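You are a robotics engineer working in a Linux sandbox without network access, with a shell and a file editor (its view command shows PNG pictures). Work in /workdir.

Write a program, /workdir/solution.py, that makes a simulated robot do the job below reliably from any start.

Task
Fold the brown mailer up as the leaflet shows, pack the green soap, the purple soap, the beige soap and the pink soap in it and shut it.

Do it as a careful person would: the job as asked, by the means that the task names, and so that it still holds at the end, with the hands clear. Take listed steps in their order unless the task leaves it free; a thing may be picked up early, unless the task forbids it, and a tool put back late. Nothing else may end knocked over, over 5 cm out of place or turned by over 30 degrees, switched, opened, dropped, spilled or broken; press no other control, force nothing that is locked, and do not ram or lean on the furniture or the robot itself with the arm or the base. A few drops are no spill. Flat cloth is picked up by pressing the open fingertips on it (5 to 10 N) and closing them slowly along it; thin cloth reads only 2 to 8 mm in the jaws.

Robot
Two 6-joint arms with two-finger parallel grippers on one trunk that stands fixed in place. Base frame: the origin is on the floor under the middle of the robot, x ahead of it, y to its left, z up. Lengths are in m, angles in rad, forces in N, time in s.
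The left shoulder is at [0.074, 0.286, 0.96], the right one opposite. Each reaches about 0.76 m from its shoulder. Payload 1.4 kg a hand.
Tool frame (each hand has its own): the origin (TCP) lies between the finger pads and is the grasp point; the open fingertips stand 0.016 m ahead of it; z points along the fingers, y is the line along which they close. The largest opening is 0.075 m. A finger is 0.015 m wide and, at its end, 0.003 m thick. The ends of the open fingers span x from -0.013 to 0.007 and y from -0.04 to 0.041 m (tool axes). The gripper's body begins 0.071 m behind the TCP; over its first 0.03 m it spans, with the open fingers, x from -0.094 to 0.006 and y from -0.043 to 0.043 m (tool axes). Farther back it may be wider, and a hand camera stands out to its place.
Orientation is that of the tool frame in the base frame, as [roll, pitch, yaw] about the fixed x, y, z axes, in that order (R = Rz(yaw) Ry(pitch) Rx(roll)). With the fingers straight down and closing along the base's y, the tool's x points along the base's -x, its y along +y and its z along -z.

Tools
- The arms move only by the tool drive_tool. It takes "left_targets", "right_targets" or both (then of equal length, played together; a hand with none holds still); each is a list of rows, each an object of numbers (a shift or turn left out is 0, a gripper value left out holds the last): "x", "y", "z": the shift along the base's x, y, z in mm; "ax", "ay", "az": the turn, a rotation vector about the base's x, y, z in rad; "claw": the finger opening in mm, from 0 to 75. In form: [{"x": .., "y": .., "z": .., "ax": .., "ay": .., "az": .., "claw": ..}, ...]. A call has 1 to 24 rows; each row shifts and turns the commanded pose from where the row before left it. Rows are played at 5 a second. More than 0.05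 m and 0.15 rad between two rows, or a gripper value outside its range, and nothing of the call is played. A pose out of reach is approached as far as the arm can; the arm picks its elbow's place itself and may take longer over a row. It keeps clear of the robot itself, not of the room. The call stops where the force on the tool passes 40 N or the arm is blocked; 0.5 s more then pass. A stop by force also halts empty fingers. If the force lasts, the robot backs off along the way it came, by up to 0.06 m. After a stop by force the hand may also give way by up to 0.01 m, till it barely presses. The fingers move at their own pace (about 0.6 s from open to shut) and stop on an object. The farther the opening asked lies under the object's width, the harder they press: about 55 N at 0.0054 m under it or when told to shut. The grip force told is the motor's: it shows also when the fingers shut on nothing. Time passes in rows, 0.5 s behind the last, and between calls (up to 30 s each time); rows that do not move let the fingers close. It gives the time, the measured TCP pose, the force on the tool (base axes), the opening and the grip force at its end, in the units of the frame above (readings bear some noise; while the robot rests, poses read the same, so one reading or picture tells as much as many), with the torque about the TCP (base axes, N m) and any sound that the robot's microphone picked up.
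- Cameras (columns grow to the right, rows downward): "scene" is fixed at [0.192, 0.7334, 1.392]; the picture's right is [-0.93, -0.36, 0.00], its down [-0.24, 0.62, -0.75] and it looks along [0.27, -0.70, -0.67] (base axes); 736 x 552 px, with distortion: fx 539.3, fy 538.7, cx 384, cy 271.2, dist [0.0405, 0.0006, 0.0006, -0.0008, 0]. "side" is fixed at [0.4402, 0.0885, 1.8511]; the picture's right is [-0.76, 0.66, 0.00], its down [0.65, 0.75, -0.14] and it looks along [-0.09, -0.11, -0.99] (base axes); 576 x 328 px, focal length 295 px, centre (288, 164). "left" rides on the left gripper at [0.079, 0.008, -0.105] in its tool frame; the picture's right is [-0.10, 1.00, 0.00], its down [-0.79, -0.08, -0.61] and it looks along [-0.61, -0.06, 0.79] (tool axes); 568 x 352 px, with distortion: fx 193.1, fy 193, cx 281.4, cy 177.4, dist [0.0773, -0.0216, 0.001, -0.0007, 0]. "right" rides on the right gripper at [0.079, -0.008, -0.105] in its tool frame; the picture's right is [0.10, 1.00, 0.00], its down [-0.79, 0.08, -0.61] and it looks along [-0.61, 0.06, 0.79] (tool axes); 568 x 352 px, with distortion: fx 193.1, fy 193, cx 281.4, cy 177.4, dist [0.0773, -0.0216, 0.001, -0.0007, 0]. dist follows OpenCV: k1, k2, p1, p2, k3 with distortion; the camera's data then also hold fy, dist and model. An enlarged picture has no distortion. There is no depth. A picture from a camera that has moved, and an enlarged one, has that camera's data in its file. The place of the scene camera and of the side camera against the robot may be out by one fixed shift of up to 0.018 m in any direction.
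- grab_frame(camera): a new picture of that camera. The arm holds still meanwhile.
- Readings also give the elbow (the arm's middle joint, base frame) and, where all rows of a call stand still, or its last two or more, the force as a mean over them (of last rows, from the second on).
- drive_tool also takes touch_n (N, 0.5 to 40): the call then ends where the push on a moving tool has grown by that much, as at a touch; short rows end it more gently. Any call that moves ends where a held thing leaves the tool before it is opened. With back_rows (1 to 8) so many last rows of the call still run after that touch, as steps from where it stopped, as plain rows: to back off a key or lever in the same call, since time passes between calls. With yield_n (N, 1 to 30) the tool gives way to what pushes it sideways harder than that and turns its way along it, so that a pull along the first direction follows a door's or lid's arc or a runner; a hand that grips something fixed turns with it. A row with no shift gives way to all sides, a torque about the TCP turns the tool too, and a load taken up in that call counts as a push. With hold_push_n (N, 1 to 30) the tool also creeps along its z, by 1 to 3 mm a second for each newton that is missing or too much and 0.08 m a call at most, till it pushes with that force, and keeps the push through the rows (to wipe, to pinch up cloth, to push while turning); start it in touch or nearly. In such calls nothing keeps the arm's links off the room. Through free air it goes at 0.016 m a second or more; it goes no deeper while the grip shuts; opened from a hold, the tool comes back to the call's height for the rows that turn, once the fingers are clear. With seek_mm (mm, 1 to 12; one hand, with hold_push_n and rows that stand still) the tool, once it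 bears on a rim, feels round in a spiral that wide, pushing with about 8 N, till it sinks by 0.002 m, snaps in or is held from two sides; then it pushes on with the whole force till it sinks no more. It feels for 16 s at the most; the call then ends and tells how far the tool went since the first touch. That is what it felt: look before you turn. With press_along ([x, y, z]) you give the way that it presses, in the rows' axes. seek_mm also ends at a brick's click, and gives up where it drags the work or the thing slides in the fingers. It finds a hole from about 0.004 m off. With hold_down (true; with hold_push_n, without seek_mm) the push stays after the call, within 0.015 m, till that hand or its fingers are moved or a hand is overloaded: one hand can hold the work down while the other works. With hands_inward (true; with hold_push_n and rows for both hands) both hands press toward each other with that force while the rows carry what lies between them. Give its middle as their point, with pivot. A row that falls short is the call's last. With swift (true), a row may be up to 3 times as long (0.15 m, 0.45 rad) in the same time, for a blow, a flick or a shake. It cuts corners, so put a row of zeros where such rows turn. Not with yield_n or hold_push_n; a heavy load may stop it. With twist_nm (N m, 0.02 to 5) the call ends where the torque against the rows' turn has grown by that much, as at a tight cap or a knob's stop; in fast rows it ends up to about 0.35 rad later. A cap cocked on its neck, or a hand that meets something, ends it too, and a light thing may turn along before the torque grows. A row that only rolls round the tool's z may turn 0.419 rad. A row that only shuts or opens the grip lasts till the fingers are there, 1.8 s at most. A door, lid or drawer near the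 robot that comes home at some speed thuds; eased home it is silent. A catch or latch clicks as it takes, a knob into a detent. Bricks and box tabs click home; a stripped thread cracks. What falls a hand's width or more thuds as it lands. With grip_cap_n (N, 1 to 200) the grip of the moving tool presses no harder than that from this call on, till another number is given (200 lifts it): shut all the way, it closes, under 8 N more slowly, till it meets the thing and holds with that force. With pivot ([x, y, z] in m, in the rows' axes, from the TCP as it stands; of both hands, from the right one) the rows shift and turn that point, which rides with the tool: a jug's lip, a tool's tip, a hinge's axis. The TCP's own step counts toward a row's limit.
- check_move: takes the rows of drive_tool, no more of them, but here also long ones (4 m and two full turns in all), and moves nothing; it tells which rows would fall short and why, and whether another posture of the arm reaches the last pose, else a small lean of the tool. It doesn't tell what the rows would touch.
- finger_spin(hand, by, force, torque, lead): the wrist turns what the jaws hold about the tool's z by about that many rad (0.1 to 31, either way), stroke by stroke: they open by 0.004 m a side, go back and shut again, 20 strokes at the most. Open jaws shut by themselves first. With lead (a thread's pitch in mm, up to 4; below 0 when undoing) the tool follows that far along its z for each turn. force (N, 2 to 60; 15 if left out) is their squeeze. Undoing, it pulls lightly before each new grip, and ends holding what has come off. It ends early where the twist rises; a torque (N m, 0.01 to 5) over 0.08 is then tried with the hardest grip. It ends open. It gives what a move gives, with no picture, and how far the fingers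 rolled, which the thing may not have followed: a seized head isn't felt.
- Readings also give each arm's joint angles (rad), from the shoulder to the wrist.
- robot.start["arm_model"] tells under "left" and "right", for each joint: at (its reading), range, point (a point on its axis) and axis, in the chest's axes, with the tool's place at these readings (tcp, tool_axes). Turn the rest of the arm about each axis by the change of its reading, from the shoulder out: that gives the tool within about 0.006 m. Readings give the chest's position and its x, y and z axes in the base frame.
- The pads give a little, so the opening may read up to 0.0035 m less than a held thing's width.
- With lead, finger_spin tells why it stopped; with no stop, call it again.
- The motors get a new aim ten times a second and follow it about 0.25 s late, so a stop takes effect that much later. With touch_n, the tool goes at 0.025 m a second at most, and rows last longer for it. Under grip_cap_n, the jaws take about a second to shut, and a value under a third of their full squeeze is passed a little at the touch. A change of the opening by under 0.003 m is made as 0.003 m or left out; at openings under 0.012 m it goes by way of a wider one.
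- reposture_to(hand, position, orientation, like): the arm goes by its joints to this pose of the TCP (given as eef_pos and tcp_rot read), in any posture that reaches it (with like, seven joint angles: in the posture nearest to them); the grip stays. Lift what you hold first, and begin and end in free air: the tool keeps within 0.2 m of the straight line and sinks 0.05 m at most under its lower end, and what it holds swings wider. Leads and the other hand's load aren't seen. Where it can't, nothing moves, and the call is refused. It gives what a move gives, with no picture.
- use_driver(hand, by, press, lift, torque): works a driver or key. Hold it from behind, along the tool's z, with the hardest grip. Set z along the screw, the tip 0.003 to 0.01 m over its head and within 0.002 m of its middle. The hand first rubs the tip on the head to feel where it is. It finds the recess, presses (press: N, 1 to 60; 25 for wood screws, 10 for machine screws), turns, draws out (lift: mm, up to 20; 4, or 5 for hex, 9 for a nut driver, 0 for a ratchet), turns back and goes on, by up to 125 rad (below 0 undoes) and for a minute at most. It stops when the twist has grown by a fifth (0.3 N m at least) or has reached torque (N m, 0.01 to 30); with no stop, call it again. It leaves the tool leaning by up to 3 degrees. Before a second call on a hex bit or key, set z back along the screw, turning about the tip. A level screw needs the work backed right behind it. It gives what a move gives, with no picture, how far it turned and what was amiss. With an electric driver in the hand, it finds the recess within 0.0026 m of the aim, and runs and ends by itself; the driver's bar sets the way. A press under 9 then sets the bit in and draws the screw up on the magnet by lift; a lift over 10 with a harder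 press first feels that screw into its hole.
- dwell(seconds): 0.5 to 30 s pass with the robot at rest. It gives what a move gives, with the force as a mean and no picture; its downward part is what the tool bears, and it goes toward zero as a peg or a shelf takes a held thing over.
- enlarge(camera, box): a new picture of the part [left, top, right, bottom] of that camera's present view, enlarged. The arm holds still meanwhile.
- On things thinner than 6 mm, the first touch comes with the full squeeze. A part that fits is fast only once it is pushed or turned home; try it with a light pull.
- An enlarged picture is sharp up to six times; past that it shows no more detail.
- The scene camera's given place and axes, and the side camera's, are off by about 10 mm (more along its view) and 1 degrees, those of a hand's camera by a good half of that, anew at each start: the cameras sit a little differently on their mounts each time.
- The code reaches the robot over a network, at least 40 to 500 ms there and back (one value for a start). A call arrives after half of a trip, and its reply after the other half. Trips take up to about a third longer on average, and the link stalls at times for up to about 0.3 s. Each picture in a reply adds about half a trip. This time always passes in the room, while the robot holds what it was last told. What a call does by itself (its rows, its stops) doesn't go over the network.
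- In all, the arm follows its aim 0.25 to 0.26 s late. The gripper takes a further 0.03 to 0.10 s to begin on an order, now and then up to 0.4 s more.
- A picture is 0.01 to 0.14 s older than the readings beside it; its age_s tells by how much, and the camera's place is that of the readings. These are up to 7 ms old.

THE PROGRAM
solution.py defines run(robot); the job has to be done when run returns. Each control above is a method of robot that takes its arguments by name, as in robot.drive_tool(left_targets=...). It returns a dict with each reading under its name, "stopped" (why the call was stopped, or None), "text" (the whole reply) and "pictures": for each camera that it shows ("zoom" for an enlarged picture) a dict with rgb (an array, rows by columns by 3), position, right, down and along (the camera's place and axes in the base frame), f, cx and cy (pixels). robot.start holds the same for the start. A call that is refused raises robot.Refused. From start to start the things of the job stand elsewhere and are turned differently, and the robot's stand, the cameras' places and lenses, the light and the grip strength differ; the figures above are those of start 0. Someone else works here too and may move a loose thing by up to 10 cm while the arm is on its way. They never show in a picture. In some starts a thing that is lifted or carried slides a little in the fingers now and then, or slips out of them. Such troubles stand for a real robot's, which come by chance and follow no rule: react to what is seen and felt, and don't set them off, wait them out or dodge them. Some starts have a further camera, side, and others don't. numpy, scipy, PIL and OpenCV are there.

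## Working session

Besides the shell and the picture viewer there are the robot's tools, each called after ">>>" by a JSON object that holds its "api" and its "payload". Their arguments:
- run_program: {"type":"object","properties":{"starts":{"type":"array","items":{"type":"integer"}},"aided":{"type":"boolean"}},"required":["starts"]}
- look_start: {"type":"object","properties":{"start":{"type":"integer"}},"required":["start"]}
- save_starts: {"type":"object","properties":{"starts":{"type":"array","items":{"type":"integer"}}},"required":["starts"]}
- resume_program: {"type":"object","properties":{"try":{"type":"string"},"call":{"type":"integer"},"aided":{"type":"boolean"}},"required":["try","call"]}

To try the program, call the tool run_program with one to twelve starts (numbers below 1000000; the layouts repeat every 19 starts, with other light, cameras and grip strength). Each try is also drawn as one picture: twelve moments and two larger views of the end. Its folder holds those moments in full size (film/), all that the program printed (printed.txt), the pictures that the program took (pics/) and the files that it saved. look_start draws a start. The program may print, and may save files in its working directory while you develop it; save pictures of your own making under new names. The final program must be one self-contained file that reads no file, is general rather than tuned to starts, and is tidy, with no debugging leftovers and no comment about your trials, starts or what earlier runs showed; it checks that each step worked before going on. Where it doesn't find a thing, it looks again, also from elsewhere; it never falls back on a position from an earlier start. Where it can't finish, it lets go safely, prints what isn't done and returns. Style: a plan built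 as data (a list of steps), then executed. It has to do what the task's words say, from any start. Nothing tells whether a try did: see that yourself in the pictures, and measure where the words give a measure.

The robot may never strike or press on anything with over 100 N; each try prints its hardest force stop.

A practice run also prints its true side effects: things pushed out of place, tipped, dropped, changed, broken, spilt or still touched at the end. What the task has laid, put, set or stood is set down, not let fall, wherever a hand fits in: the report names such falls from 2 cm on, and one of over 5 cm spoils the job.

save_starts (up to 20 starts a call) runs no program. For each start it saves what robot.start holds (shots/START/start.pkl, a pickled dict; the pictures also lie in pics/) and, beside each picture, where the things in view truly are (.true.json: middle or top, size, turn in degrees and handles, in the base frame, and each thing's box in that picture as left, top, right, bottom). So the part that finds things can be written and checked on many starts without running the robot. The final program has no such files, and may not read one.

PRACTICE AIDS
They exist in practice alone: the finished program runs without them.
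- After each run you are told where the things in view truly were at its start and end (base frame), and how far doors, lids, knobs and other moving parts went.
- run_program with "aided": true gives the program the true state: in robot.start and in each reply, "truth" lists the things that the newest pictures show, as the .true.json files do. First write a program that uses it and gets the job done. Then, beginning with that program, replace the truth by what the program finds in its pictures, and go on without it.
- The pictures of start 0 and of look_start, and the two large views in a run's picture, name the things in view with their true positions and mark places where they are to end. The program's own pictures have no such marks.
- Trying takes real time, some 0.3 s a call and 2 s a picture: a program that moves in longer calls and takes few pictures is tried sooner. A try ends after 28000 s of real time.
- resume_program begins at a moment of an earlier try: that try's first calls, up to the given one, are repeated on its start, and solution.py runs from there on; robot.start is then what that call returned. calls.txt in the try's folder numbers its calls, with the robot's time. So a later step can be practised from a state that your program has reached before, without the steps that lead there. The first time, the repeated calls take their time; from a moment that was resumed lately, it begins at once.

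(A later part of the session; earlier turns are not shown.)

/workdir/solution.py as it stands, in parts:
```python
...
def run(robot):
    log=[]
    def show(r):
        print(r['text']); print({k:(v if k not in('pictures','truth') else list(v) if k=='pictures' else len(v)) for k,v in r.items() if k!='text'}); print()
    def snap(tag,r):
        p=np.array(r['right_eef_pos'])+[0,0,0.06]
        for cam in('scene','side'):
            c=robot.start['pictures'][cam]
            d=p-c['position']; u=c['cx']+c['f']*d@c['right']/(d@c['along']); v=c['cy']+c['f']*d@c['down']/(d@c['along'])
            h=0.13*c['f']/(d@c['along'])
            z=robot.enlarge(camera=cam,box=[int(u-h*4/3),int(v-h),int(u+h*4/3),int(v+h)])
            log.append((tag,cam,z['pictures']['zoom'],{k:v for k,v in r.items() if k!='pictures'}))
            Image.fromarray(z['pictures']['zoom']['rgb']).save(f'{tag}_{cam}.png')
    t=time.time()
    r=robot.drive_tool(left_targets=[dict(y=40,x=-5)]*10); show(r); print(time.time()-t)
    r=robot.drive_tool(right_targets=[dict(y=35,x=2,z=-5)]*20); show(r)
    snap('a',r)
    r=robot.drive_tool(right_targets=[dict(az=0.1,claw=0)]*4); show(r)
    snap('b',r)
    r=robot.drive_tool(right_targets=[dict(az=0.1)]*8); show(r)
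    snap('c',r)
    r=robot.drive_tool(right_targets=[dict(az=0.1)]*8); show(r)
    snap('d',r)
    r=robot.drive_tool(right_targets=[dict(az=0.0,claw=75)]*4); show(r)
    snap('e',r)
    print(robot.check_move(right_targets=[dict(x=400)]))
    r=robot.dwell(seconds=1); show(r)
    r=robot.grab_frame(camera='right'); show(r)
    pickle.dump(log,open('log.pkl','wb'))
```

```bash
cd /workdir; grep -v "^{" runs/003_start0/printed.txt | grep -v "chest\|elbow\|torque\|grasp" | cut -c1-300 | head -90; grep "^{" runs/003_start0/printed.txt | sed "s/'truth': \[.*\]/T/" | cut -c1-100,600-1000; cat runs/003_start0/calls.txt | cut -c1-150; ls runs/003_start0/pics | wc -l
cat > dev/mont.py <<'E'
import sys
from PIL import Image,ImageDraw
# usage: mont.py out cols width files...
out,cols,w=sys.argv[1],int(sys.argv[2]),int(sys.argv[3]); fs=sys.argv[4:]
ims=[Image.open(f).convert('RGB') for f in fs]
ims=[i.resize((w,int(i.height*w/i.width)),Image.LANCZOS) for i in ims]
h=max(i.height for i in ims)
W=Image.new('RGB',(w*cols,h*((len(ims)+cols-1)//cols)))
for k,(i,f) in enumerate(zip(ims,fs)):
    ImageDraw.Draw(i).text((3,3),f.split('/')[-1],fill='red'); W.paste(i,(k%cols*w,k//cols*h))
W.save(out)
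E
cd runs/003_start0; python3 ../../dev/mont.py /tmp/m.png 3 640 [a-e]_scene.png a_side.png
```

```text
time: 2.6
left_eef_pos: [0.2085, 0.4585, 0.9809]
left_tcp_rot: [-3.138, -0.014, -3.115]
left_ft_force: [-1.7, -1.7, -2.3]
left_gripper_width: 0.075
left_joint angles: [-0.689, -0.073, 0.0, 1.895, 1.332, 1.576, -0.663]
right_eef_pos: [0.3087, -0.544, 0.9527]
right_tcp_rot: [-3.131, 0.016, 3.126]
right_ft_force: [-0.8, 0.4, 0.3]
right_gripper_width: 0.075
right_joint angles: [-0.696, 0.408, 0.0, 1.436, 1.278, 1.569, -0.681]
left joints allow a turn about the tool's z of: [1.396, -2.967]

1.882997751235962
time: 6.9
left_eef_pos: [0.2087, 0.4602, 0.9811]
left_tcp_rot: [-3.137, -0.011, 3.138]
left_ft_force: [-1.4, -2.3, -3.2]
left_gripper_width: 0.075
left_joint angles: [-0.691, -0.072, 0.0, 1.892, 1.332, 1.574, -0.695]
right_eef_pos: [0.3472, 0.1054, 0.8662]
right_tcp_rot: [3.11, 0.024, -3.141]
right_ft_force: [-2.5, -2.7, 0.0]
right_gripper_width: 0.075
right_joint angles: [0.887, 1.223, 0.0, 0.356, 1.522, 1.571, 0.885]
right hand out of reach, approached as far as the arm can: row 19 (row 19: joint 4 at its end (1 is at the shoulder); short by 0.021 m and 0.0 rad)
right joints allow a turn about the tool's z of: [1.047, 0.0]

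time: 8.9
left_eef_pos: [0.2089, 0.4603, 0.9812]
left_tcp_rot: [-3.138, -0.011, 3.138]
left_ft_force: [-2.1, -2.2, -2.0]
left_gripper_width: 0.075
left_joint angles: [-0.691, -0.072, 0.0, 1.892, 1.332, 1.574, -0.695]
right_eef_pos: [0.3412, 0.0959, 0.8477]
right_tcp_rot: [-3.126, -0.016, -3.073]
right_ft_force: [2.6, 3.0, -1.2]
right_gripper_width: 0.0
right_joint angles: [0.887, 1.276, 0.0, 0.333, 1.555, 1.571, 0.82]
right hand out of reach, approached as far as the arm can: row 2 (row 2: joint 4 at its end (1 is at the shoulder); short by 0.002 m and 0.105 rad)
right joints allow a turn about the tool's z of: [1.222, 0.0]

time: 10.3
left_eef_pos: [0.209, 0.4603, 0.9813]
left_tcp_rot: [-3.138, -0.011, 3.138]
left_ft_force: [-2.0, -1.8, -1.3]
left_gripper_width: 0.075
left_joint angles: [-0.691, -0.072, 0.0, 1.892, 1.332, 1.574, -0.695]
right_eef_pos: [0.3433, 0.0982, 0.8545]
right_tcp_rot: [3.131, 0.012, -2.941]
right_ft_force: [1.4, 2.0, -0.1]
right_gripper_width: 0.0
right_joint angles: [0.895, 1.274, 0.0, 0.304, 1.548, 1.571, 0.693]
right hand out of reach, approached as far as the arm can: row 2 (row 2: joint 4 at its end (1 is at the shoulder); short by 0.002 m and 0.052 rad)
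right joints allow a turn about the tool's z of: [1.396, 0.0]

time: 11.8
left_eef_pos: [0.2089, 0.4605, 0.9814]
left_tcp_rot: [-3.138, -0.011, 3.138]
left_ft_force: [-1.7, -1.9, -2.4]
left_gripper_width: 0.075
left_joint angles: [-0.691, -0.072, 0.0, 1.89, 1.332, 1.574, -0.695]
right_eef_pos: [0.3464, 0.1013, 0.8688]
right_tcp_rot: [3.104, 0.059, -2.787]
right_ft_force: [-2.6, -3.2, 0.2]
right_gripper_width: 0.0
right_joint angles: [0.904, 1.234, 0.0, 0.321, 1.517, 1.571, 0.548]
right hand out of reach, approached as far as the arm can: row 2 (row 2: joint 4 at its end (1 is at the shoulder); short by 0.002 m and 0.052 rad)
right joints allow a turn about the tool's z of: [1.571, 0.0]

time: 14.1
left_eef_pos: [0.209, 0.4607, 0.9815]
left_tcp_rot: [-3.138, -0.009, 3.138]
left_ft_force: [-1.4, -1.1, -0.8]
left_mean force: [-1.92, -1.93, -1.59]
left_gripper_width: 0.075
left_joint angles: [-0.691, -0.072, 0.0, 1.89, 1.333, 1.574, -0.695]
right_eef_pos: [0.3416, 0.095, 0.8578]
right_tcp_rot: [3.129, 0.019, -2.779]
right_ft_force: [0.3, -1.0, 0.1]
right_mean force: [0.01, -0.49, 0.15]
right_gripper_width: 0.0748
right_joint angles: [0.904, 1.262, 0.0, 0.314, 1.543, 1.571, 0.541]
right joints allow a turn about the tool's z of: [1.571, 0.0]

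time: 16.2
left_eef_pos: [0.2092, 0.4607, 0.9816]
left_tcp_rot: [-3.138, -0.009, 3.138]
left_ft_force: [-1.6, -1.9, -2.1]
left_mean force: [-1.84, -1.92, -1.52]
{'stopped': None, 'time': 2.6, 'left_eef_pos': [0.2085, 0.4585, 0.9809], 'left_tcp_rot': [-3.138, -0, 0.408, 0.0, 1.436, 1.278, 1.569, -0.681], 'right_elbow': [0.1559, -0.3801, 1.202], "left joints allow a turn about the tool's z of": [1.396, -2.967], 'chest position': [0.0, -0.0, 0.96], 'chest axes': [[1.0, 0.0, 0.0], [0.0, 1.0, 0.0], [0.0, 0.0, 1.0]], 'truth': 16, 'pictures': []}
{'stopped': None, 'time': 6.9, 'left_eef_pos': [0.2087, 0.4602, 0.9811], 'left_tcp_rot': [-3.137, -0 1.223, 0.0, 0.356, 1.522, 1.571, 0.885], 'right_elbow': [0.2301, -0.0922, 1.0501], 'right hand out of reach, approached as far as the arm can': 'row 19 (row 19: joint 4 at its end (1 is at the shoulder); short by 0.021 m and 0.0 rad)', "right joints allow a turn about the tool's z of": [1.047, 0.0], 'chest position': [0.0, -0.0, 0.96], 'chest axes': [[1.0, 0.0, 0.0], [0.0, 1.0, 0.0], [0.0, 0.0, 1.
{'stopped': None, 'time': 8.9, 'left_eef_pos': [0.2089, 0.4603, 0.9812], 'left_tcp_rot': [-3.138, -0 1.276, 0.0, 0.333, 1.555, 1.571, 0.82], 'right_elbow': [0.2318, -0.089, 1.0371], 'right hand out of reach, approached as far as the arm can': 'row 2 (row 2: joint 4 at its end (1 is at the shoulder); short by 0.002 m and 0.105 rad)', "right joints allow a turn about the tool's z of": [1.222, 0.0], 'chest position': [0.0, -0.0, 0.96], 'chest axes': [[1.0, 0.0, 0.0], [0.0, 1.0, 0.0], [0.0, 0.0, 1.0]
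{'stopped': None, 'time': 10.3, 'left_eef_pos': [0.209, 0.4603, 0.9813], 'left_tcp_rot': [-3.138, -0 1.274, 0.0, 0.304, 1.548, 1.571, 0.693], 'right_elbow': [0.2299, -0.0869, 1.037], 'right hand out of reach, approached as far as the arm can': 'row 2 (row 2: joint 4 at its end (1 is at the shoulder); short by 0.002 m and 0.052 rad)', "right joints allow a turn about the tool's z of": [1.396, 0.0], 'chest position': [0.0, -0.0, 0.96], 'chest axes': [[1.0, 0.0, 0.0], [0.0, 1.0, 0.0], [0.0, 0.0, 1.0
{'stopped': None, 'time': 11.8, 'left_eef_pos': [0.2089, 0.4605, 0.9814], 'left_tcp_rot': [-3.138, -, 1.234, 0.0, 0.321, 1.517, 1.571, 0.548], 'right_elbow': [0.2258, -0.0879, 1.0471], 'right hand out of reach, approached as far as the arm can': 'row 2 (row 2: joint 4 at its end (1 is at the shoulder); short by 0.002 m and 0.052 rad)', "right joints allow a turn about the tool's z of": [1.571, 0.0], 'chest position': [0.0, -0.0, 0.96], 'chest axes': [[1.0, 0.0, 0.0], [0.0, 1.0, 0.0], [0.0, 0.0, 1
{'stopped': None, 'time': 14.1, 'left_eef_pos': [0.209, 0.4607, 0.9815], 'left_tcp_rot': [-3.138, -0ht_gripper_width': 0.0748, 'right_grasp_force': 0.1, 'right_joint angles': [0.904, 1.262, 0.0, 0.314, 1.543, 1.571, 0.541], 'right_elbow': [0.2281, -0.0863, 1.0401], "right joints allow a turn about the tool's z of": [1.571, 0.0], 'chest position': [0.0, -0.0, 0.96], 'chest axes': [[1.0, 0.0, 0.0], [0.0, 1.0, 0.0], [0.0, 0.0, 1.0]], 'truth': 16, 'pictures': []}
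{'stopped': None, 'text': 'right hand would fall short: row 1 (row 1: joint 4 at its end (1 is at th
{'stopped': None, 'time': 16.2, 'left_eef_pos': [0.2092, 0.4607, 0.9816], 'left_tcp_rot': [-3.138, -, 'right_gripper_width': 0.0748, 'right_grasp_force': 0.1, 'right_joint angles': [0.904, 1.262, 0.0, 0.314, 1.543, 1.571, 0.541], 'right_elbow': [0.2281, -0.0863, 1.0401], 'chest position': [0.0, -0.0, 0.96], 'chest axes': [[1.0, 0.0, 0.0], [0.0, 1.0, 0.0], [0.0, 0.0, 1.0]], 'truth': 16, 'pictures': []}
{'stopped': None, 'taken': '', 'truth': 16, 'pictures': ['right']}
1 2.6 s drive_tool
2 6.9 s drive_tool
3 7.0 s enlarge
4 7.3 s enlarge
5 8.9 s drive_tool
6 8.9 s enlarge
7 9.2 s enlarge
8 10.3 s drive_tool
9 10.4 s enlarge
10 10.7 s enlarge
11 11.8 s drive_tool
12 11.8 s enlarge
13 12.2 s enlarge
14 14.1 s drive_tool
15 14.1 s enlarge
16 14.4 s enlarge
17 14.6 s check_move
18 16.2 s dwell
19 16.2 s grab_frame
30
```

View /tmp/m.png

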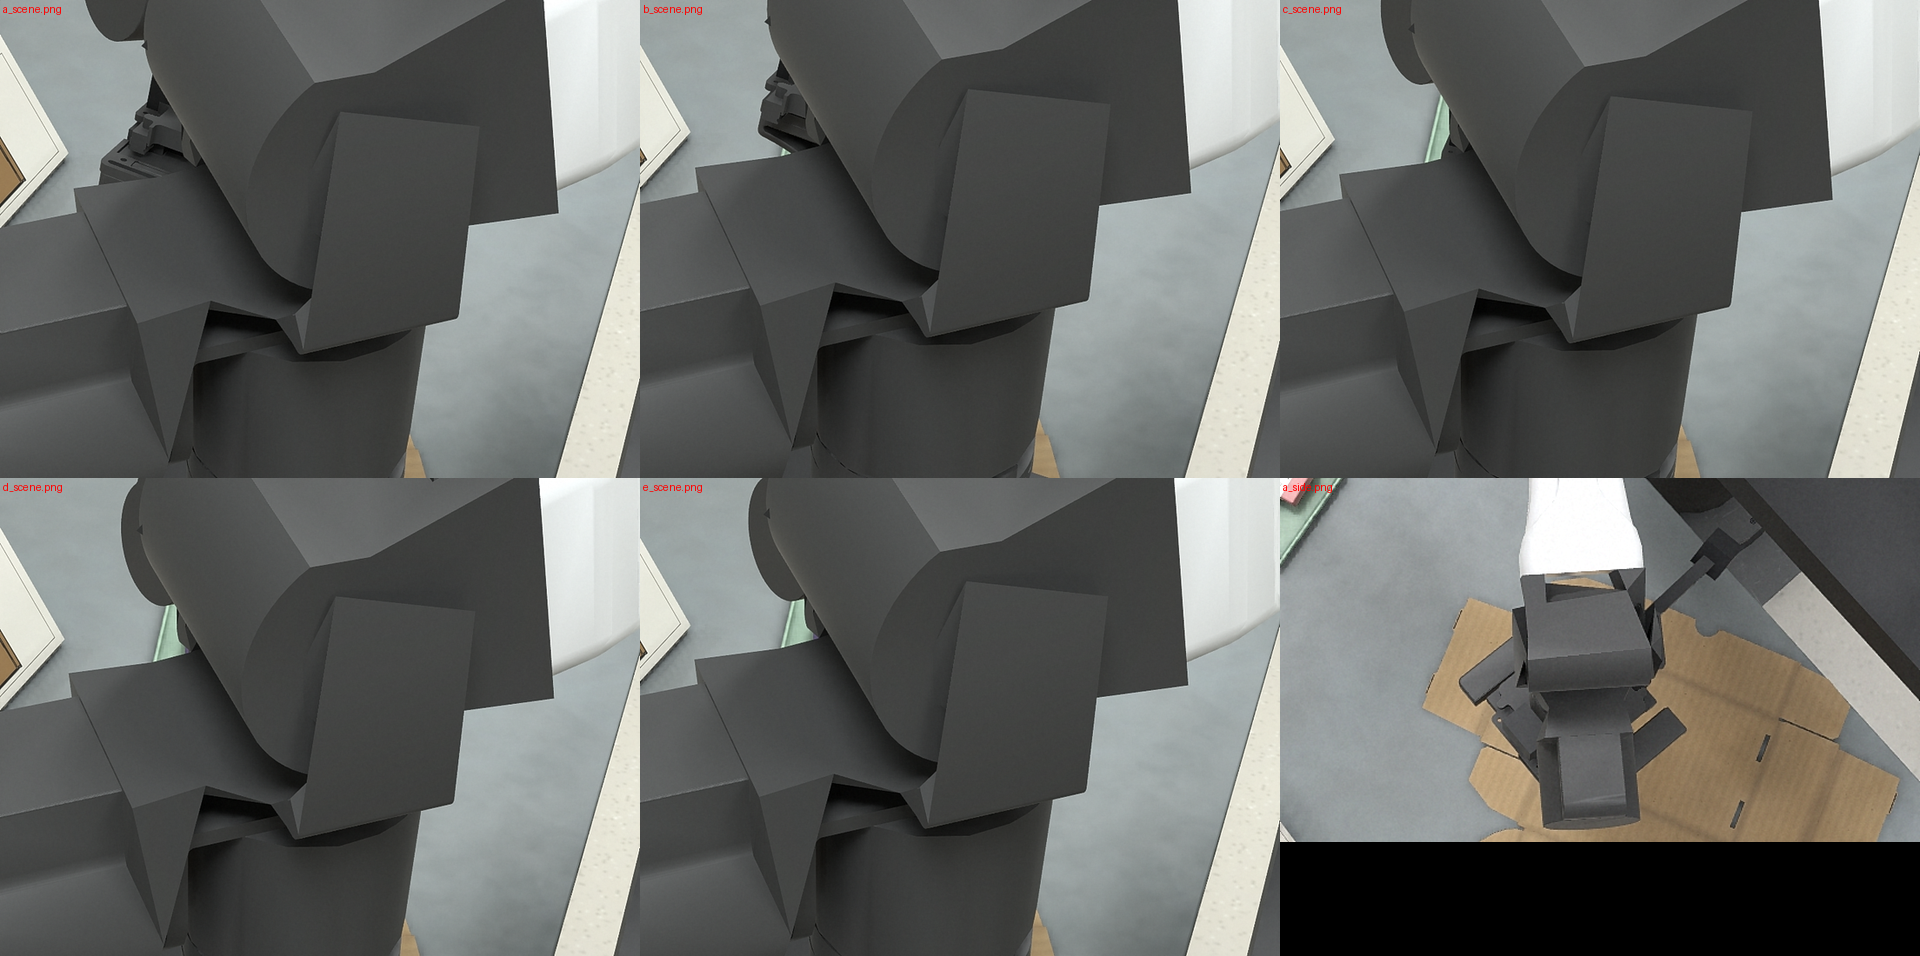

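```bash
cd /workdir; cat > /tmp/a.py <<'E'
import pickle,numpy as np
from scipy.spatial.transform import Rotation as Rot
np.set_printoptions(precision=4,suppress=True)
def fk(m,q):
    R=np.eye(3);t=np.zeros(3);pts=[];axs=[]
    for a,p,q0,qi in zip(m['axis'],m['point'],m['at'],q):
        a=np.array(a);p=np.array(p)
        pts.append(R@p+t);axs.append(R@a)
        if not a.any(): continue
        r=Rot.from_rotvec(a/np.linalg.norm(a)*(qi-q0)).as_matrix()
        t=R@(p-r@p)+t;R=R@r
    return R@m['tcp']+t,R@np.array(m['tool_axes']).T,np.array(pts),np.array(axs)
for s in (0,5):
  d=pickle.load(open(f'shots/{s}/start.pkl','rb'))
  for h in('left','right'):
    p,R,pts,axs=fk(d['arm_model'][h],[0,0,0,np.pi/2,np.pi/2,np.pi/2,0])
    print(h,p,'\n',R,'\n',np.c_[pts,axs])
    print(fk(d['arm_model'][h],d[h+'_joint angles'])[0],d[h+'_eef_pos'])
for s in range(19):
  d=pickle.load(open(f'shots/{s}/start.pkl','rb'))
  print(s,[(k,p['rgb'].shape[:2],p['f']) for k,p in d['pictures'].items()],d['pictures']['side']['position'])
E
python3 /tmp/a.py
```

```text
left [0.2811 0.3001 0.0838] 
 [[-1.      0.      0.0001]
 [ 0.      1.     -0.0001]
 [-0.0002 -0.     -1.    ]] 
 [[ 0.06    0.3    -0.0409  0.      0.     -1.    ]
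 [ 0.0799  0.3     0.     -0.      1.      0.    ]
 [ 0.0799  0.3     0.      0.      0.      0.    ]
 [ 0.08    0.2999  0.264  -0.      1.     -0.    ]
 [ 0.325   0.2999  0.324  -0.      1.      0.    ]
 [ 0.3645  0.3     0.2501  1.      0.      0.0001]
 [ 0.325   0.3     0.2147 -0.0001  0.0001  1.    ]]
[0.2646 0.0605 0.022 ] [0.2642, 0.061, 0.9819]
right [ 0.281  -0.3001  0.0837] 
 [[-1.      0.0001 -0.0001]
 [ 0.0002  1.      0.0001]
 [ 0.0001  0.0001 -1.    ]] 
 [[ 0.06   -0.3    -0.0409  0.      0.      1.    ]
 [ 0.08   -0.2999  0.      0.      1.      0.    ]
 [ 0.08   -0.2999  0.      0.      0.      0.    ]
 [ 0.0801 -0.3     0.264   0.      1.      0.    ]
 [ 0.325  -0.3     0.324   0.      1.     -0.    ]
 [ 0.3646 -0.3     0.25   -1.      0.      0.0001]
 [ 0.325  -0.3     0.2146 -0.0001  0.0001 -1.    ]]
[ 0.309  -0.5438 -0.0067] [0.3087, -0.544, 0.9527]
left [0.281  0.2999 0.0837] 
 [[-1.      0.      0.    ]
 [ 0.      1.     -0.0001]
 [-0.0001 -0.0001 -1.    ]] 
 [[ 0.06    0.3    -0.0409  0.      0.     -1.    ]
 [ 0.08    0.3     0.      0.      1.      0.    ]
 [ 0.08    0.3     0.      0.      0.      0.    ]
 [ 0.08    0.3     0.264   0.      1.      0.    ]
 [ 0.325   0.3     0.324   0.      1.     -0.    ]
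 [ 0.3645  0.3     0.25    1.     -0.      0.0001]
 [ 0.325   0.3     0.2147 -0.      0.0001  1.    ]]
[0.297  0.1611 0.0212] [0.2968, 0.1607, 0.9813]
right [ 0.281  -0.3     0.0837] 
 [[-1.0001  0.0001 -0.0001]
 [ 0.0001  1.     -0.0001]
 [ 0.     -0.     -1.    ]] 
 [[ 0.06   -0.3    -0.0409  0.      0.      1.    ]
 [ 0.0801 -0.3     0.      0.      1.      0.    ]
 [ 0.0801 -0.3     0.      0.      0.      0.    ]
 [ 0.08   -0.3     0.264   0.      1.      0.    ]
 [ 0.325  -0.3     0.3239  0.      1.      0.    ]
 [ 0.3645 -0.3001  0.2499 -1.      0.0001 -0.    ]
 [ 0.3251 -0.3     0.2147 -0.0001 -0.0001 -1.    ]]
[ 0.3618 -0.1588 -0.0089] [0.3618, -0.1583, 0.9512]
0 [('scene', (552, 736), 539.3), ('right', (352, 568), 193.1), ('left', (352, 568), 193.1), ('side', (328, 576), 295.3)] [0.4402 0.0885 1.8511]
1 [('scene', (552, 736), 750.2), ('right', (352, 568), 193.1), ('left', (352, 568), 193.1), ('side', (328, 576), 450.6)] [0.6961 0.0511 1.7859]
2 [('scene', (552, 736), 750.2), ('right', (352, 568), 193.1), ('left', (352, 568), 193.1), ('side', (328, 576), 402.8)] [0.1807 0.2192 1.7104]
3 [('scene', (552, 736), 645.7), ('right', (352, 568), 193.1), ('left', (352, 568), 193.1), ('side', (328, 576), 450.6)] [ 0.7681 -0.0515  1.7861]
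4 [('scene', (552, 736), 589.3), ('right', (352, 568), 193.1), ('left', (352, 568), 193.1), ('side', (328, 576), 402.2)] [0.4869 0.208  1.7799]
5 [('scene', (552, 736), 750.2), ('right', (352, 568), 193.1), ('left', (352, 568), 193.1), ('side', (328, 576), 432.4)] [0.3083 0.2274 1.6725]
6 [('scene', (552, 736), 539.6), ('right', (352, 568), 193.1), ('left', (352, 568), 193.1), ('side', (328, 576), 450.6)] [0.0888 0.1908 2.1699]
7 [('scene', (552, 736), 750.2), ('right', (352, 568), 193.1), ('left', (352, 568), 193.1), ('side', (328, 576), 450.6)] [ 0.5247 -0.412   2.0563]
8 [('scene', (552, 736), 547.9), ('right', (352, 568), 193.1), ('left', (352, 568), 193.1), ('side', (328, 576), 336.7)] [0.6215 0.1864 1.6986]
9 [('scene', (552, 736), 750.2), ('right', (352, 568), 193.1), ('left', (352, 568), 193.1), ('side', (328, 576), 362.4)] [0.7837 0.1931 1.7819]
10 [('scene', (552, 736), 694.2), ('right', (352, 568), 193.1), ('left', (352, 568), 193.1), ('side', (328, 576), 450.6)] [0.7456 0.1433 2.1361]
11 [('scene', (552, 736), 611.9), ('right', (352, 568), 193.1), ('left', (352, 568), 193.1), ('side', (328, 576), 396.8)] [0.2104 0.1214 1.6992]
12 [('scene', (552, 736), 750.2), ('right', (352, 568), 193.1), ('left', (352, 568), 193.1), ('side', (328, 576), 379.5)] [ 0.6372 -0.0849  1.6999]
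13 [('scene', (552, 736), 514.6), ('right', (352, 568), 193.1), ('left', (352, 568), 193.1), ('side', (328, 576), 450.6)] [0.1693 0.3722 2.1175]
14 [('scene', (552, 736), 750.2), ('right', (352, 568), 193.1), ('left', (352, 568), 193.1), ('side', (328, 576), 382.7)] [0.3623 0.3517 1.7364]
15 [('scene', (552, 736), 724.1), ('right', (352, 568), 193.1), ('left', (352, 568), 193.1), ('side', (328, 576), 330.6)] [0.5709 0.0325 1.8544]
16 [('scene', (552, 736), 532.4), ('right', (352, 568), 193.1), ('left', (352, 568), 193.1), ('side', (328, 576), 371.1)] [ 0.6667 -0.0089  1.7942]
17 [('scene', (552, 736), 536.0), ('right', (352, 568), 193.1), ('left', (352, 568), 193.1), ('side', (328, 576), 450.6)] [0.2411 0.3553 2.0152]
18 [('scene', (552, 736), 750.2), ('right', (352, 568), 193.1), ('left', (352, 568), 193.1), ('side', (328, 576), 450.6)] [ 0.3628 -0.1236  1.8312]
```

```bash
cd /workdir; cat > /tmp/a.py <<'E'
import pickle,numpy as np,cv2
from PIL import Image
def proj(c,P):
    d=P-np.array(c['position']); z=d@c['along']; x=d@c['right']/z; y=d@c['down']/z
    if 'dist' in c:
        k1,k2,p1,p2,k3=c['dist']; r=x*x+y*y; g=1+k1*r+k2*r*r
        x,y=x*g+2*p1*x*y+p2*(r+2*x*x),y*g+p1*(r+2*y*y)+2*p2*x*y
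    return c['cx']+c['f']*x,c['cy']+c.get('fy',c['f'])*y
ims=[]
r=0.003
X,Y=np.meshgrid(np.arange(0.95,0.0,-r),np.arange(0.7,-0.5,-r),indexing='ij')
for s in range(19):
  d=pickle.load(open(f'shots/{s}/start.pkl','rb'))
  P=np.dstack([X,Y,X*0+0.741])
  o=0
  for cam in('scene','side'):
    c=d['pictures'][cam];u,v=proj(c,P)
    im=cv2.remap(c['rgb'],u.astype('f4'),v.astype('f4'),1)
    o=im if cam=='scene' else np.where((im.mean(2)>o.mean(2)+25)[...,None]&(o.mean(2)<70)[...,None],im,o)
  o=np.ascontiguousarray(o)
  for x in np.arange(0,1,0.1):
    for y in np.arange(-0.5,0.7,0.1): cv2.circle(o,(int((0.7-y)/r),int((0.95-x)/r)),1,(255,0,0),-1)
  for y in(0.3,-0.3): cv2.circle(o,(int((0.7-y)/r),int((0.95-0.06)/r)),int(0.48/r),(0,0,255),1)
  cv2.putText(o,str(s),(5,20),0,0.7,(255,0,0),2)
  ims.append(o)
ims.append(o*0)
Image.fromarray(np.vstack([np.hstack(ims[i*5:i*5+5]) for i in range(4)])).save('/tmp/m.png')
E
python3 /tmp/a.py
```

```text
(no output)
```

View /tmp/m.png

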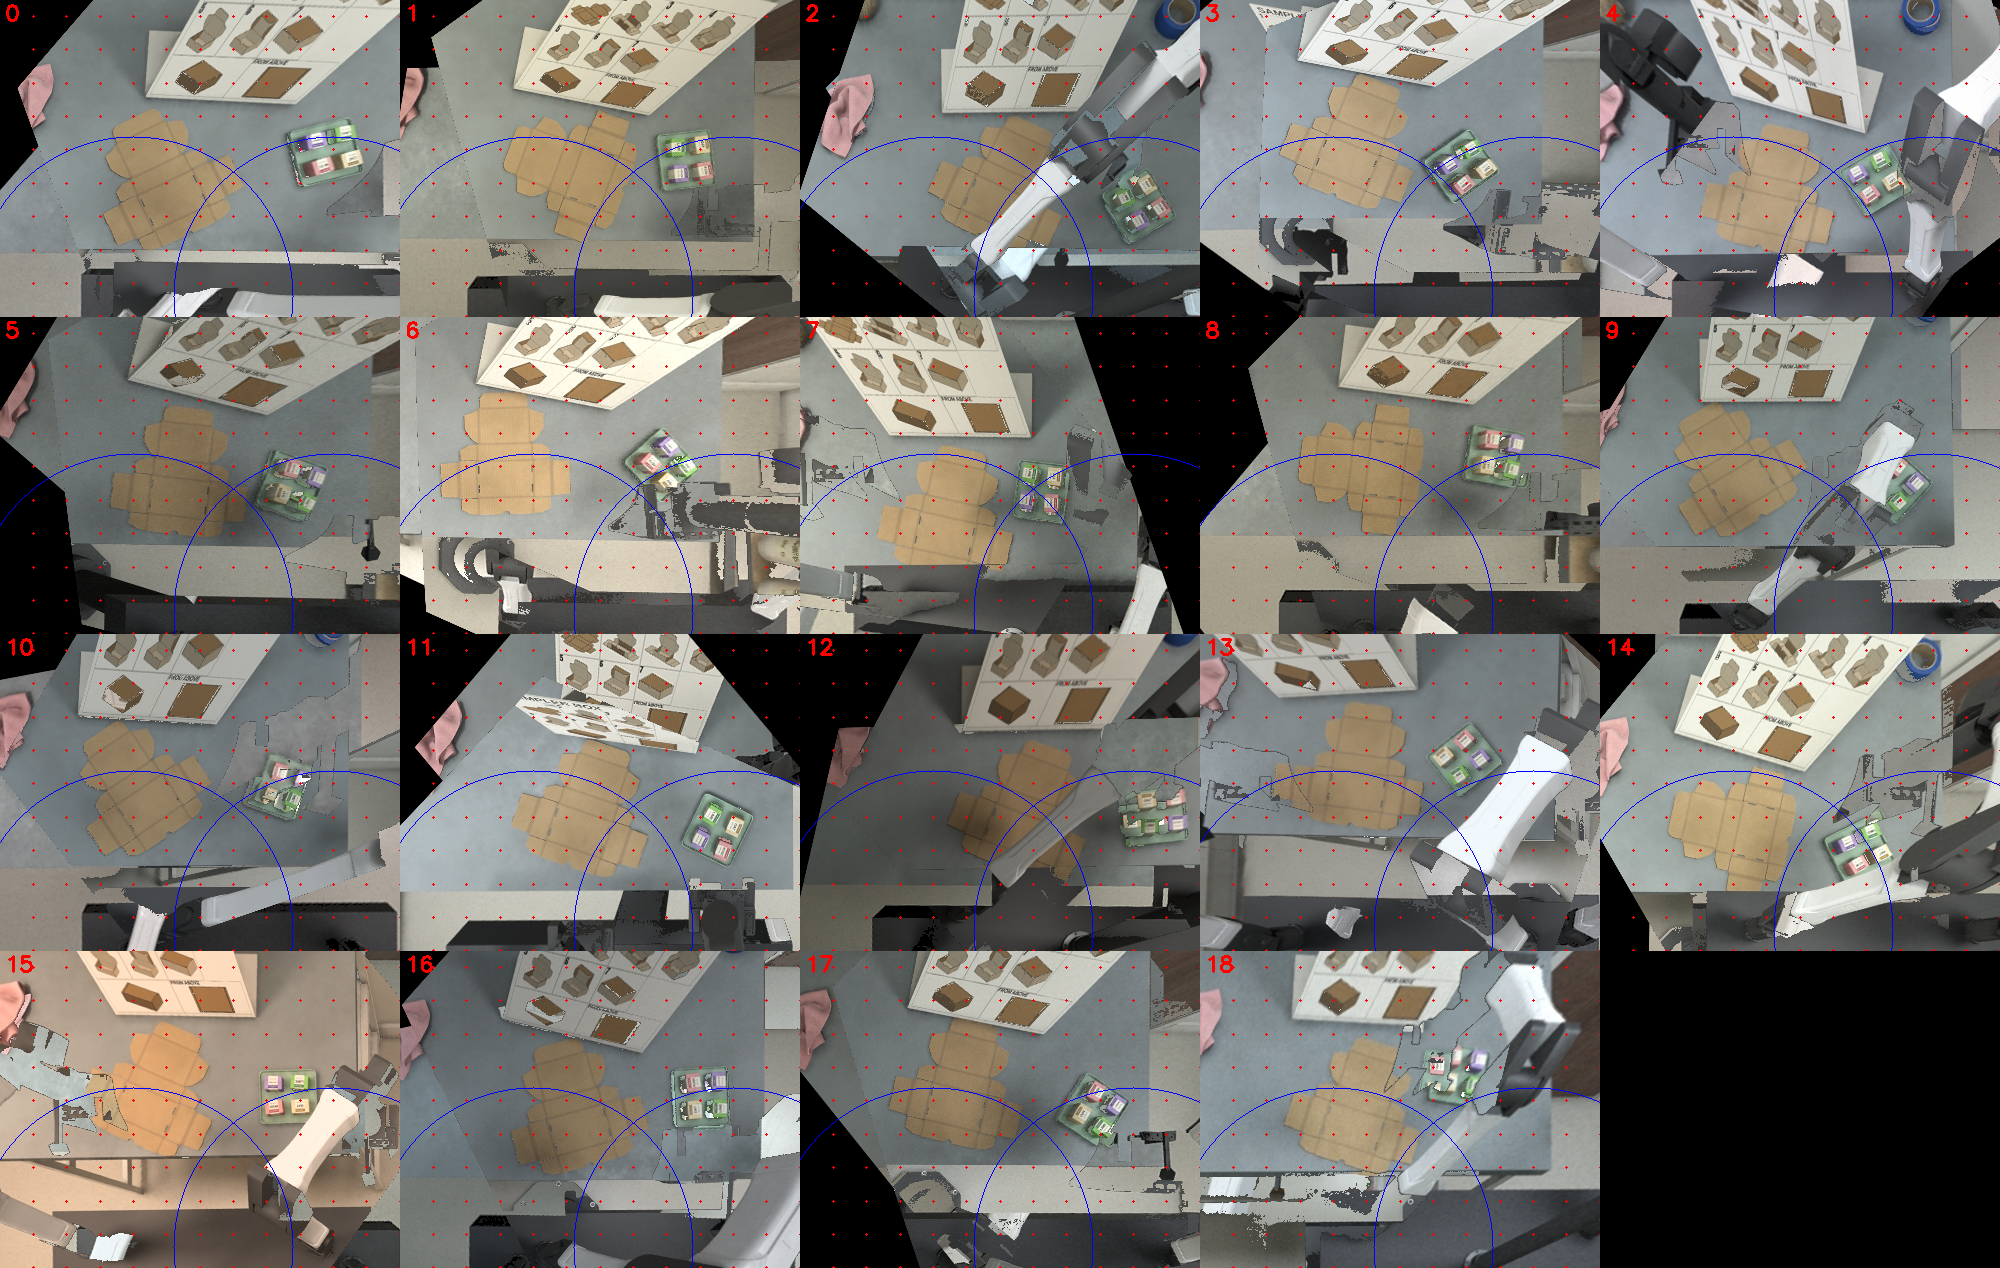

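```bash
cd /workdir; cat > dev/kin.py <<'E'
import numpy as np
from scipy.spatial.transform import Rotation as Rot

HANDS = ("left", "right")
EX, EY, EZ = np.eye(3)


def rot(vector):
    return Rot.from_rotvec(vector).as_matrix()


def rotvec(matrix):
    return Rot.from_matrix(matrix).as_rotvec()


def unit(v):
    v = np.asarray(v, float)
    return v / np.linalg.norm(v)


def frame(R=np.eye(3), p=(0, 0, 0)):
    T = np.eye(4)
    T[:3, :3], T[:3, 3] = R, p
    return T


def inv(T):
    return frame(T[:3, :3].T, -T[:3, :3].T @ T[:3, 3])


def apply(T, points):
    return np.asarray(points) @ T[:3, :3].T + T[:3, 3]


def about(point, axis, angle):
    """The motion that turns by angle about the line through point along axis."""
    R = rot(np.asarray(axis, float) * angle)
    return frame(R, point - R @ point)


def shifted(T, d):
    return frame(T[:3, :3], T[:3, 3] + d)


def blend(A, B, t):
    return frame(rot(t * rotvec(B[:3, :3] @ A[:3, :3].T)) @ A[:3, :3], A[:3, 3] + t * (B[:3, 3] - A[:3, 3]))


def axes(z, x):
    """Tool axes with the fingers along z and the camera side as near to x as can be."""
    z = unit(z)
    x = unit(np.asarray(x, float) - np.dot(x, z) * z)
    return np.column_stack([x, np.cross(z, x), z])


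SHOULDER = {"left": np.array([0.06, 0.3, 0.96]), "right": np.array([0.06, -0.3, 0.96])}
UPPER, FORE, FORE_BEND = 0.264, np.hypot(0.245, 0.06), np.arctan2(0.06, 0.245)
LIMITS = np.array([[-2.58, 2.58], [-1.536, 2.059], [0.035, 3.054], [-1.536, 1.536], [-1.536, 1.536], [-2.059, 2.059]])


def joints(hand, T):
    """Joint angles (elbow up) for tool poses T[..., 4, 4], and their least margin to a limit in rad."""
    x, z = T[..., :3, 0], T[..., :3, 2]
    w = T[..., :3, 3] - 0.044 * x - 0.1663 * z - SHOULDER[hand]
    q1 = np.arctan2(w[..., 1], w[..., 0])
    c, s = np.cos(q1), np.sin(q1)
    zr, zt = z[..., 0] * c + z[..., 1] * s, z[..., 1] * c - z[..., 0] * s
    xr, xt = x[..., 0] * c + x[..., 1] * s, x[..., 1] * c - x[..., 0] * s
    pitch, q5 = np.arctan2(-zr, -z[..., 2]), np.arcsin(np.clip(zt, -1, 1))
    r = np.hypot(w[..., 0], w[..., 1]) + 0.074 * np.sin(pitch) - 0.02
    h = w[..., 2] + 0.074 * np.cos(pitch)
    d = np.hypot(r, h)
    bend = np.arccos(np.clip((d * d - UPPER ** 2 - FORE ** 2) / (2 * UPPER * FORE), -1, 1))
    q2 = np.arctan2(r, h) - np.arctan2(FORE * np.sin(bend), UPPER + FORE * np.cos(bend))
    q3 = bend + FORE_BEND
    q4 = pitch + np.pi - q2 - q3
    back = -xr * np.cos(pitch) + x[..., 2] * np.sin(pitch)
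    q6 = np.arctan2(xt / np.cos(q5), back)
    q = np.stack([q1, q2, q3, q4, q5, q6], -1)
    margin = np.minimum(q - LIMITS[:, 0], LIMITS[:, 1] - q).min(-1)
    return q, np.minimum(margin, (UPPER + FORE - 0.004 - d) * 10)
E
cat > dev/drv.py <<'E'
import pickle
from PIL import Image
class Rig:
    def __init__(s,robot):
        s.robot=robot; s.r=robot.start; s.n=0; s.log=[]
        s.cmd={h:s.read(h) for h in HANDS}
    def read(s,h):
        return frame(Rot.from_euler('xyz',s.r[h+'_tcp_rot']).as_matrix(),s.r[h+'_eef_pos'])
    def note(s,tag=''):
        r=s.r
        o=f"[{tag}] t={r['time']}"
        for h in s.last:
            T=s.read(h); e=(T[:3,3]-s.cmd[h][:3,3])*1000; a=np.degrees(rotvec(T[:3,:3]@s.cmd[h][:3,:3].T))
            o+=f" {h[0]}:{np.round(T[:3,3]*1000,1)} e{np.round(e,1)} a{np.round(a,1)} F{r[h+'_ft_force']} w{r[h+'_gripper_width']*1000:.1f}"
        for k,v in r.items():
            if k=='stopped' and v: o+=f' STOP {v}'
            elif 'reach' in k or 'sound' in k or 'hear' in k or 'short' in k: o+=f' {k}:{v}'
        print(o)
    def jump(s,h,T):
        s.r=s.robot.reposture_to(hand=h,position=T[:3,3].tolist(),orientation=Rot.from_matrix(T[:3,:3]).as_euler('xyz').tolist())
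        s.cmd[h]=T.copy(); s.last=[h]; s.note('jump')
    def go(s,tag='',speed=0.03,turn=0.12,claw={},rest=0,opts={},**paths):
        paths={h:(p if isinstance(p,list) else [p]) for h,p in paths.items()}
        cur={h:s.cmd[h] for h in paths}; seq={h:[] for h in paths}
        for i in range(len(next(iter(paths.values())))):
            n=max(max(np.linalg.norm(p[i][:3,3]-cur[h][:3,3])/speed,np.linalg.norm(rotvec(p[i][:3,:3]@cur[h][:3,:3].T))/turn) for h,p in paths.items())
            n=max(1,int(np.ceil(n-1e-6)))
            for h,p in paths.items():
                seq[h]+=[blend(cur[h],p[i],(k+1)/n) for k in range(n)]; cur[h]=p[i]
        for h in paths: seq[h]+=[cur[h]]*rest
        N=len(seq[h]); s.last=list(paths)
        for a in range(0,N,24):
            kw={}
            for h in paths:
                rows=[]
                for T in seq[h][a:a+24]:
                    d=(T[:3,3]-s.cmd[h][:3,3])*1000; w=rotvec(T[:3,:3]@s.cmd[h][:3,:3].T); s.cmd[h]=T
                    row=dict(zip(('x','y','z','ax','ay','az'),map(float,[*d,*w])))
                    if h in claw: row['claw']=claw[h]
                    rows.append(row)
                kw[h+'_targets']=rows
            s.r=s.robot.drive_tool(**kw,**opts)
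            if s.r['stopped']: break
        s.note(tag)
        return s.r
    def keep(s,tag,cam,p,r):
        s.n+=1; name=f'{s.n:03d}_{tag}_{cam}'
        Image.fromarray(p['rgb']).save(name+'.png')
        pickle.dump(dict(pic={k:v for k,v in p.items() if k!='rgb'},r={k:v for k,v in s.r.items() if k not in('pictures','arm_model')},truth=r.get('truth'),cmd=dict(s.cmd)),open(name+'.pkl','wb'))
        s.truth=r.get('truth')
        return p
    def shot(s,tag,cam):
        r=s.robot.grab_frame(camera=cam); return s.keep(tag,cam,r['pictures'][cam],r)
    def zoom(s,tag,cam,p,half):
        c=s.robot.start['pictures'].get(cam) or s.shot('full',cam)
        s.robot.start['pictures'][cam]=c
        d=np.array(p)-c['position']; z=d@c['along']; u=c['cx']+c['f']*d@c['right']/z; v=c['cy']+c['f']*d@c['down']/z
        H,W=c['rgb'].shape[:2]; h=half*c['f']/z; w=h*W/H
        r=s.robot.enlarge(camera=cam,box=[int(max(0,u-w)),int(max(0,v-h)),int(min(W,u+w)),int(min(H,v+h))])
        return s.keep(tag,cam,r['pictures']['zoom'],r)
    def angles(s):
        print('   angles',{t['name'][13:]:t['now'] for t in s.truth if 'now' in t and abs(t['now'])>0.5},[(t['centre'],t['yaw'],t['tilt']) for t in s.truth if t['name']=='brown mailer'])
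E
cat > dev/mk.sh <<'E'
#!/bin/bash
cd /workdir; cat dev/kin.py dev/drv.py "$@" > solution.py; python3 -c "import ast;ast.parse(open('solution.py').read())"
E
chmod +x dev/mk.sh
cat > dev/e1.py <<'E'
def run(robot):
    g=Rig(robot)
    D=axes(-EZ,-EX)
    g.jump('left',frame(rot(EZ*0.9)@D,[0.2,0.55,1.0]))
    g.jump('right',frame(D,[0.3,-0.4,1.0]))
    M=frame(rot(EZ*np.radians(-96)),[0.437,0.179,0.741])
    g.zoom('all','side',apply(M,[0,0.08,0]),0.25)
    for x in(-0.12,0,0.12):
        for y in (-0.05,0.08,0.2):
            g.zoom('tile','side',apply(M,[x,y,0]),0.085)
    c=robot.start['pictures']['scene']
    P=np.array([0.45,0.4,1.02])
    v=unit(P-c['position'])
    zf=unit(np.cross(v,EZ)); zf*=np.sign(zf[0]); up=np.cross(zf,v); up*=np.sign(up[2])
    for k,(R,cl) in enumerate([(axes(zf,-v),75),(axes(zf,-v),0),(axes(zf,-up),0),(axes(zf,v),0),(axes(zf,v),75)]):
        T=frame(R,P+0.12*zf); print(joints('left',T))
        try: g.jump('left',T)
        except robot.Refused as e: print(e); continue
        g.go(left=T,claw={'left':cl},rest=3)
        T=g.read('left')
        g.zoom(f'g{k}','scene',apply(T,[-0.02,0,-0.1]),0.15)
        g.zoom(f'h{k}','scene',apply(T,[-0.01,0,-0.02]),0.06)
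        g.zoom(f'h{k}','side',apply(T,[-0.01,0,-0.05]),0.1)
        g.shot(f'w{k}','left')
E
dev/mk.sh dev/e1.py; python3 - <<'E'
import sys,pickle; sys.path.insert(0,'/workdir/dev')
from kin import *
for s in(0,5):
  d=pickle.load(open(f'/workdir/shots/{s}/start.pkl','rb'))
  for h in HANDS: print(joints(h,frame(Rot.from_euler('xyz',d[h+'_tcp_rot']).as_matrix(),d[h+'_eef_pos'])),d[h+'_joint angles'])
E
```

```text
(array([-0.76274388,  0.26762583,  1.51299538,  1.34759492, -0.01160075,
       -0.74321122]), np.float64(0.18840508482141205)) [0.763, 0.269, 0.0, 1.511, 1.347, 1.559, 0.744]
(array([-0.69711331,  0.40826809,  1.4369667 ,  1.27725907,  0.00185233,
       -0.68141822]), np.float64(0.25874092548586325)) [-0.696, 0.408, 0.0, 1.435, 1.279, 1.569, -0.681]
(array([-0.47051804,  0.13918695,  1.66708751,  1.31538119,  0.01608794,
       -0.45883491]), np.float64(0.2206188071549704)) [0.469, 0.14, 0.0, 1.667, 1.316, 1.587, 0.459]
(array([0.38151528, 0.38185365, 1.48159621, 1.26337343, 0.01847459,
       0.37397999]), np.float64(0.2726265739613889)) [0.38, 0.382, 0.0, 1.482, 1.264, 1.552, 0.374]
```

>>> {"api": "run_program", "payload": {"starts": [5], "aided": true}}

```text
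start 5: the program ran to its end; ended at 35 s after 32 calls; force stops 0; side effects: none; picture: runs/004_start5/film.png
truly, at the start (base frame, m): brown mailer middle [0.437, 0.179, 0.741], turned -96.0 degrees; green soap middle [0.427, -0.162, 0.754], turned -24.0 degrees; brown mailer inside top [0.441, 0.179, 0.742], turned -96.0 degrees; purple soap middle [0.5, -0.188, 0.754], turned -21.0 degrees; beige soap middle [0.451, -0.094, 0.754], turned -18.0 degrees; pink soap middle [0.524, -0.12, 0.754], turned -15.0 degrees; green soap tray middle [0.475, -0.141, 0.745], turned -20.0 degrees; brown mailer front wall middle [0.355, 0.187, 0.741], turned to 0.0 degrees (shut 90.0, open 0.0); brown mailer right front ear middle [0.346, 0.079, 0.741], turned to -0.0 degrees (shut 90.0, open 0.0); brown mailer right inner wall middle [0.421, 0.009, 0.741], turned to 0.0 degrees (shut 90.0, open 0.0); brown mailer left front ear middle [0.367, 0.295, 0.741], turned to -0.0 degrees (shut 90.0, open 0.0); brown mailer right outer wall middle [0.426, 0.066, 0.741], turned to -0.0 degrees (shut 90.0, open 0.0); brown mailer right wall top middle [0.423, 0.037, 0.741], turned to 0.0 degrees (shut 90.0, open 0.0); brown mailer left outer wall middle [0.448, 0.292, 0.741], turned to -0.0 degrees (shut 90.0, open 0.0); brown mailer left wall top middle [0.451, 0.321, 0.741], turned to 0.0 degrees (shut 90.0, open 0.0); brown mailer back wall middle [0.519, 0.171, 0.741], turned to -0.0 degrees (shut 90.0, open 0.0)
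truly, at the end (base frame, m): brown mailer middle [0.437, 0.179, 0.741], turned -96.0 degrees; green soap middle [0.427, -0.162, 0.754], turned -24.0 degrees; brown mailer inside top [0.441, 0.179, 0.742], turned -96.0 degrees; purple soap middle [0.5, -0.188, 0.754], turned -21.0 degrees; beige soap middle [0.451, -0.094, 0.754], turned -18.0 degrees; pink soap middle [0.524, -0.12, 0.754], turned -15.0 degrees; brown mailer left inner wall middle [0.453, 0.349, 0.741], turned to 0.0 degrees (shut 90.0, open 0.0); brown mailer left back ear middle [0.528, 0.28, 0.741], turned to 0.0 degrees (shut 90.0, open 0.0); brown mailer left wall top middle [0.451, 0.321, 0.741], turned to 0.0 degrees (shut 90.0, open 0.0); brown mailer left lid wing middle [0.611, 0.259, 0.741], turned to 0.0 degrees (shut 90.0, open 0.0); brown mailer left outer wall middle [0.448, 0.292, 0.741], turned to -0.0 degrees (shut 90.0, open 0.0); brown mailer left front ear middle [0.367, 0.295, 0.741], turned to -0.0 degrees (shut 90.0, open 0.0); brown mailer back wall middle [0.519, 0.171, 0.741], turned to -0.0 degrees (shut 90.0, open 0.0); brown mailer lid middle [0.6, 0.163, 0.741], turned to -0.0 degrees (shut 90.0, open 0.0); brown mailer tuck flap middle [0.677, 0.156, 0.741], turned to -0.0 degrees (shut 90.0, open 0.0); pink face cloth middle [0.71, 0.694, 0.758], its own corners [[0.685, 0.71, 0.743], [0.584, 0.686, 0.745], [0.624, 0.669, 0.763], [0.78, 0.616, 0.743]], 36% lying open
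truly, parts that move: brown mailer front wall turns from 90 (shut) to 0 (open) degrees: 0 at the start, 0 to 0 on the way, 0 at the end; brown mailer right front ear turns from 90 (shut) to 0 (open) degrees: -0 at the start, -0 to -0 on the way, -0 at the end; brown mailer right inner wall turns from 90 (shut) to 0 (open) degrees: 0 at the start, 0 to 0 on the way, 0 at the end; brown mailer left front ear turns from 90 (shut) to 0 (open) degrees: -0 at the start, -0 to -0 on the way, -0 at the end; brown mailer right outer wall turns from 90 (shut) to 0 (open) degrees: -0 at the start, -0 to -0 on the way, -0 at the end; brown mailer right wall top turns from 90 (shut) to 0 (open) degrees: 0 at the start, 0 to 0 on the way, 0 at the end; brown mailer left outer wall turns from 90 (shut) to 0 (open) degrees: -0 at the start, -0 to -0 on the way, -0 at the end; brown mailer left wall top turns from 90 (shut) to 0 (open) degrees: 0 at the start, 0 to 0 on the way, 0 at the end
[jump] t=2.0 l:[198.4 551.4 998.8] e[-1.6  1.4 -1.2] a[1.8 0.6 1.3] F[-2.2, -3.2, -2.6] w74.9
[jump] t=3.7 r:[ 310.2 -400.5  998.9] e[10.2 -0.5 -1.1] a[-0.4 -1.6 -2.4] F[2.8, -1.6, 1.6] w74.9
(array([ 0.17070263,  0.44236568,  2.32099088, -1.19256023, -0.05285276,
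        2.22967401]), np.float64(-0.17067401227558143))
it found no way there; nothing moved
(array([ 0.17070263,  0.44236568,  2.32099088, -1.19256023, -0.05285276,
        2.22967401]), np.float64(-0.17067401227558143))
it found no way there; nothing moved
(array([ 0.19286951,  0.25083933,  2.25212379, -0.9321668 , -0.07501964,
        0.65887769]), np.float64(0.603833202872166))
[jump] t=15.2 l:[ 569.1  414.1 1019.6] e[-0.1 -0.  -0.4] a[-2.1  2.   0.4] F[0.2, 0.5, 2.7] w74.9
[] t=17.4 l:[ 569.9  414.8 1031.3] e[ 0.7  0.7 11.3] a[-0.5 -1.   0.3] F[1.1, -0.3, 2.6] w0.0
(array([ 0.36296996,  0.30328484,  2.22079482, -0.95328334, -0.24512009,
       -0.91191864]), np.float64(0.5827166635046774))
[jump] t=22.6 l:[ 565.2  415.5 1015.6] e[-4.   1.4 -4.4] a[4.1 1.6 1. ] F[-3.3, -1.7, 0.7] w0.0
[] t=24.4 l:[ 565.4  411.9 1017.7] e[-3.8 -2.2 -2.3] a[0.5 1.1 0.3] F[-2.7, -0.7, 1.8] w0.0
(array([ 0.36296996,  0.30328484,  2.22079482, -0.95328334, -0.24512009,
       -0.91191864]), np.float64(0.5827166635046774))
[jump] t=29.2 l:[ 565.6  412.4 1018.1] e[-3.6 -1.7 -1.9] a[0.5 1.  0.4] F[-2.0, -2.4, 1.3] w0.0
[] t=31.4 l:[ 565.9  412.8 1018.3] e[-3.3 -1.3 -1.7] a[0.5 1.  0.4] F[-2.2, -1.5, 1.4] w74.9
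```

```bash
cd /workdir/runs/004_start5; ls *.png | tr '\n' ' '; python3 ../../dev/mont.py /tmp/m.png 4 500 0*_[ghw][2-4]_*.png
```

```text
001_all_side.png 002_tile_side.png 003_tile_side.png 004_tile_side.png 005_tile_side.png 006_tile_side.png 007_tile_side.png 008_tile_side.png 009_tile_side.png 010_tile_side.png 011_g2_scene.png 012_h2_scene.png 013_h2_side.png 014_w2_left.png 015_g3_scene.png 016_h3_scene.png 017_h3_side.png 018_w3_left.png 019_g4_scene.png 020_h4_scene.png 021_h4_side.png 022_w4_left.png film.png 
```

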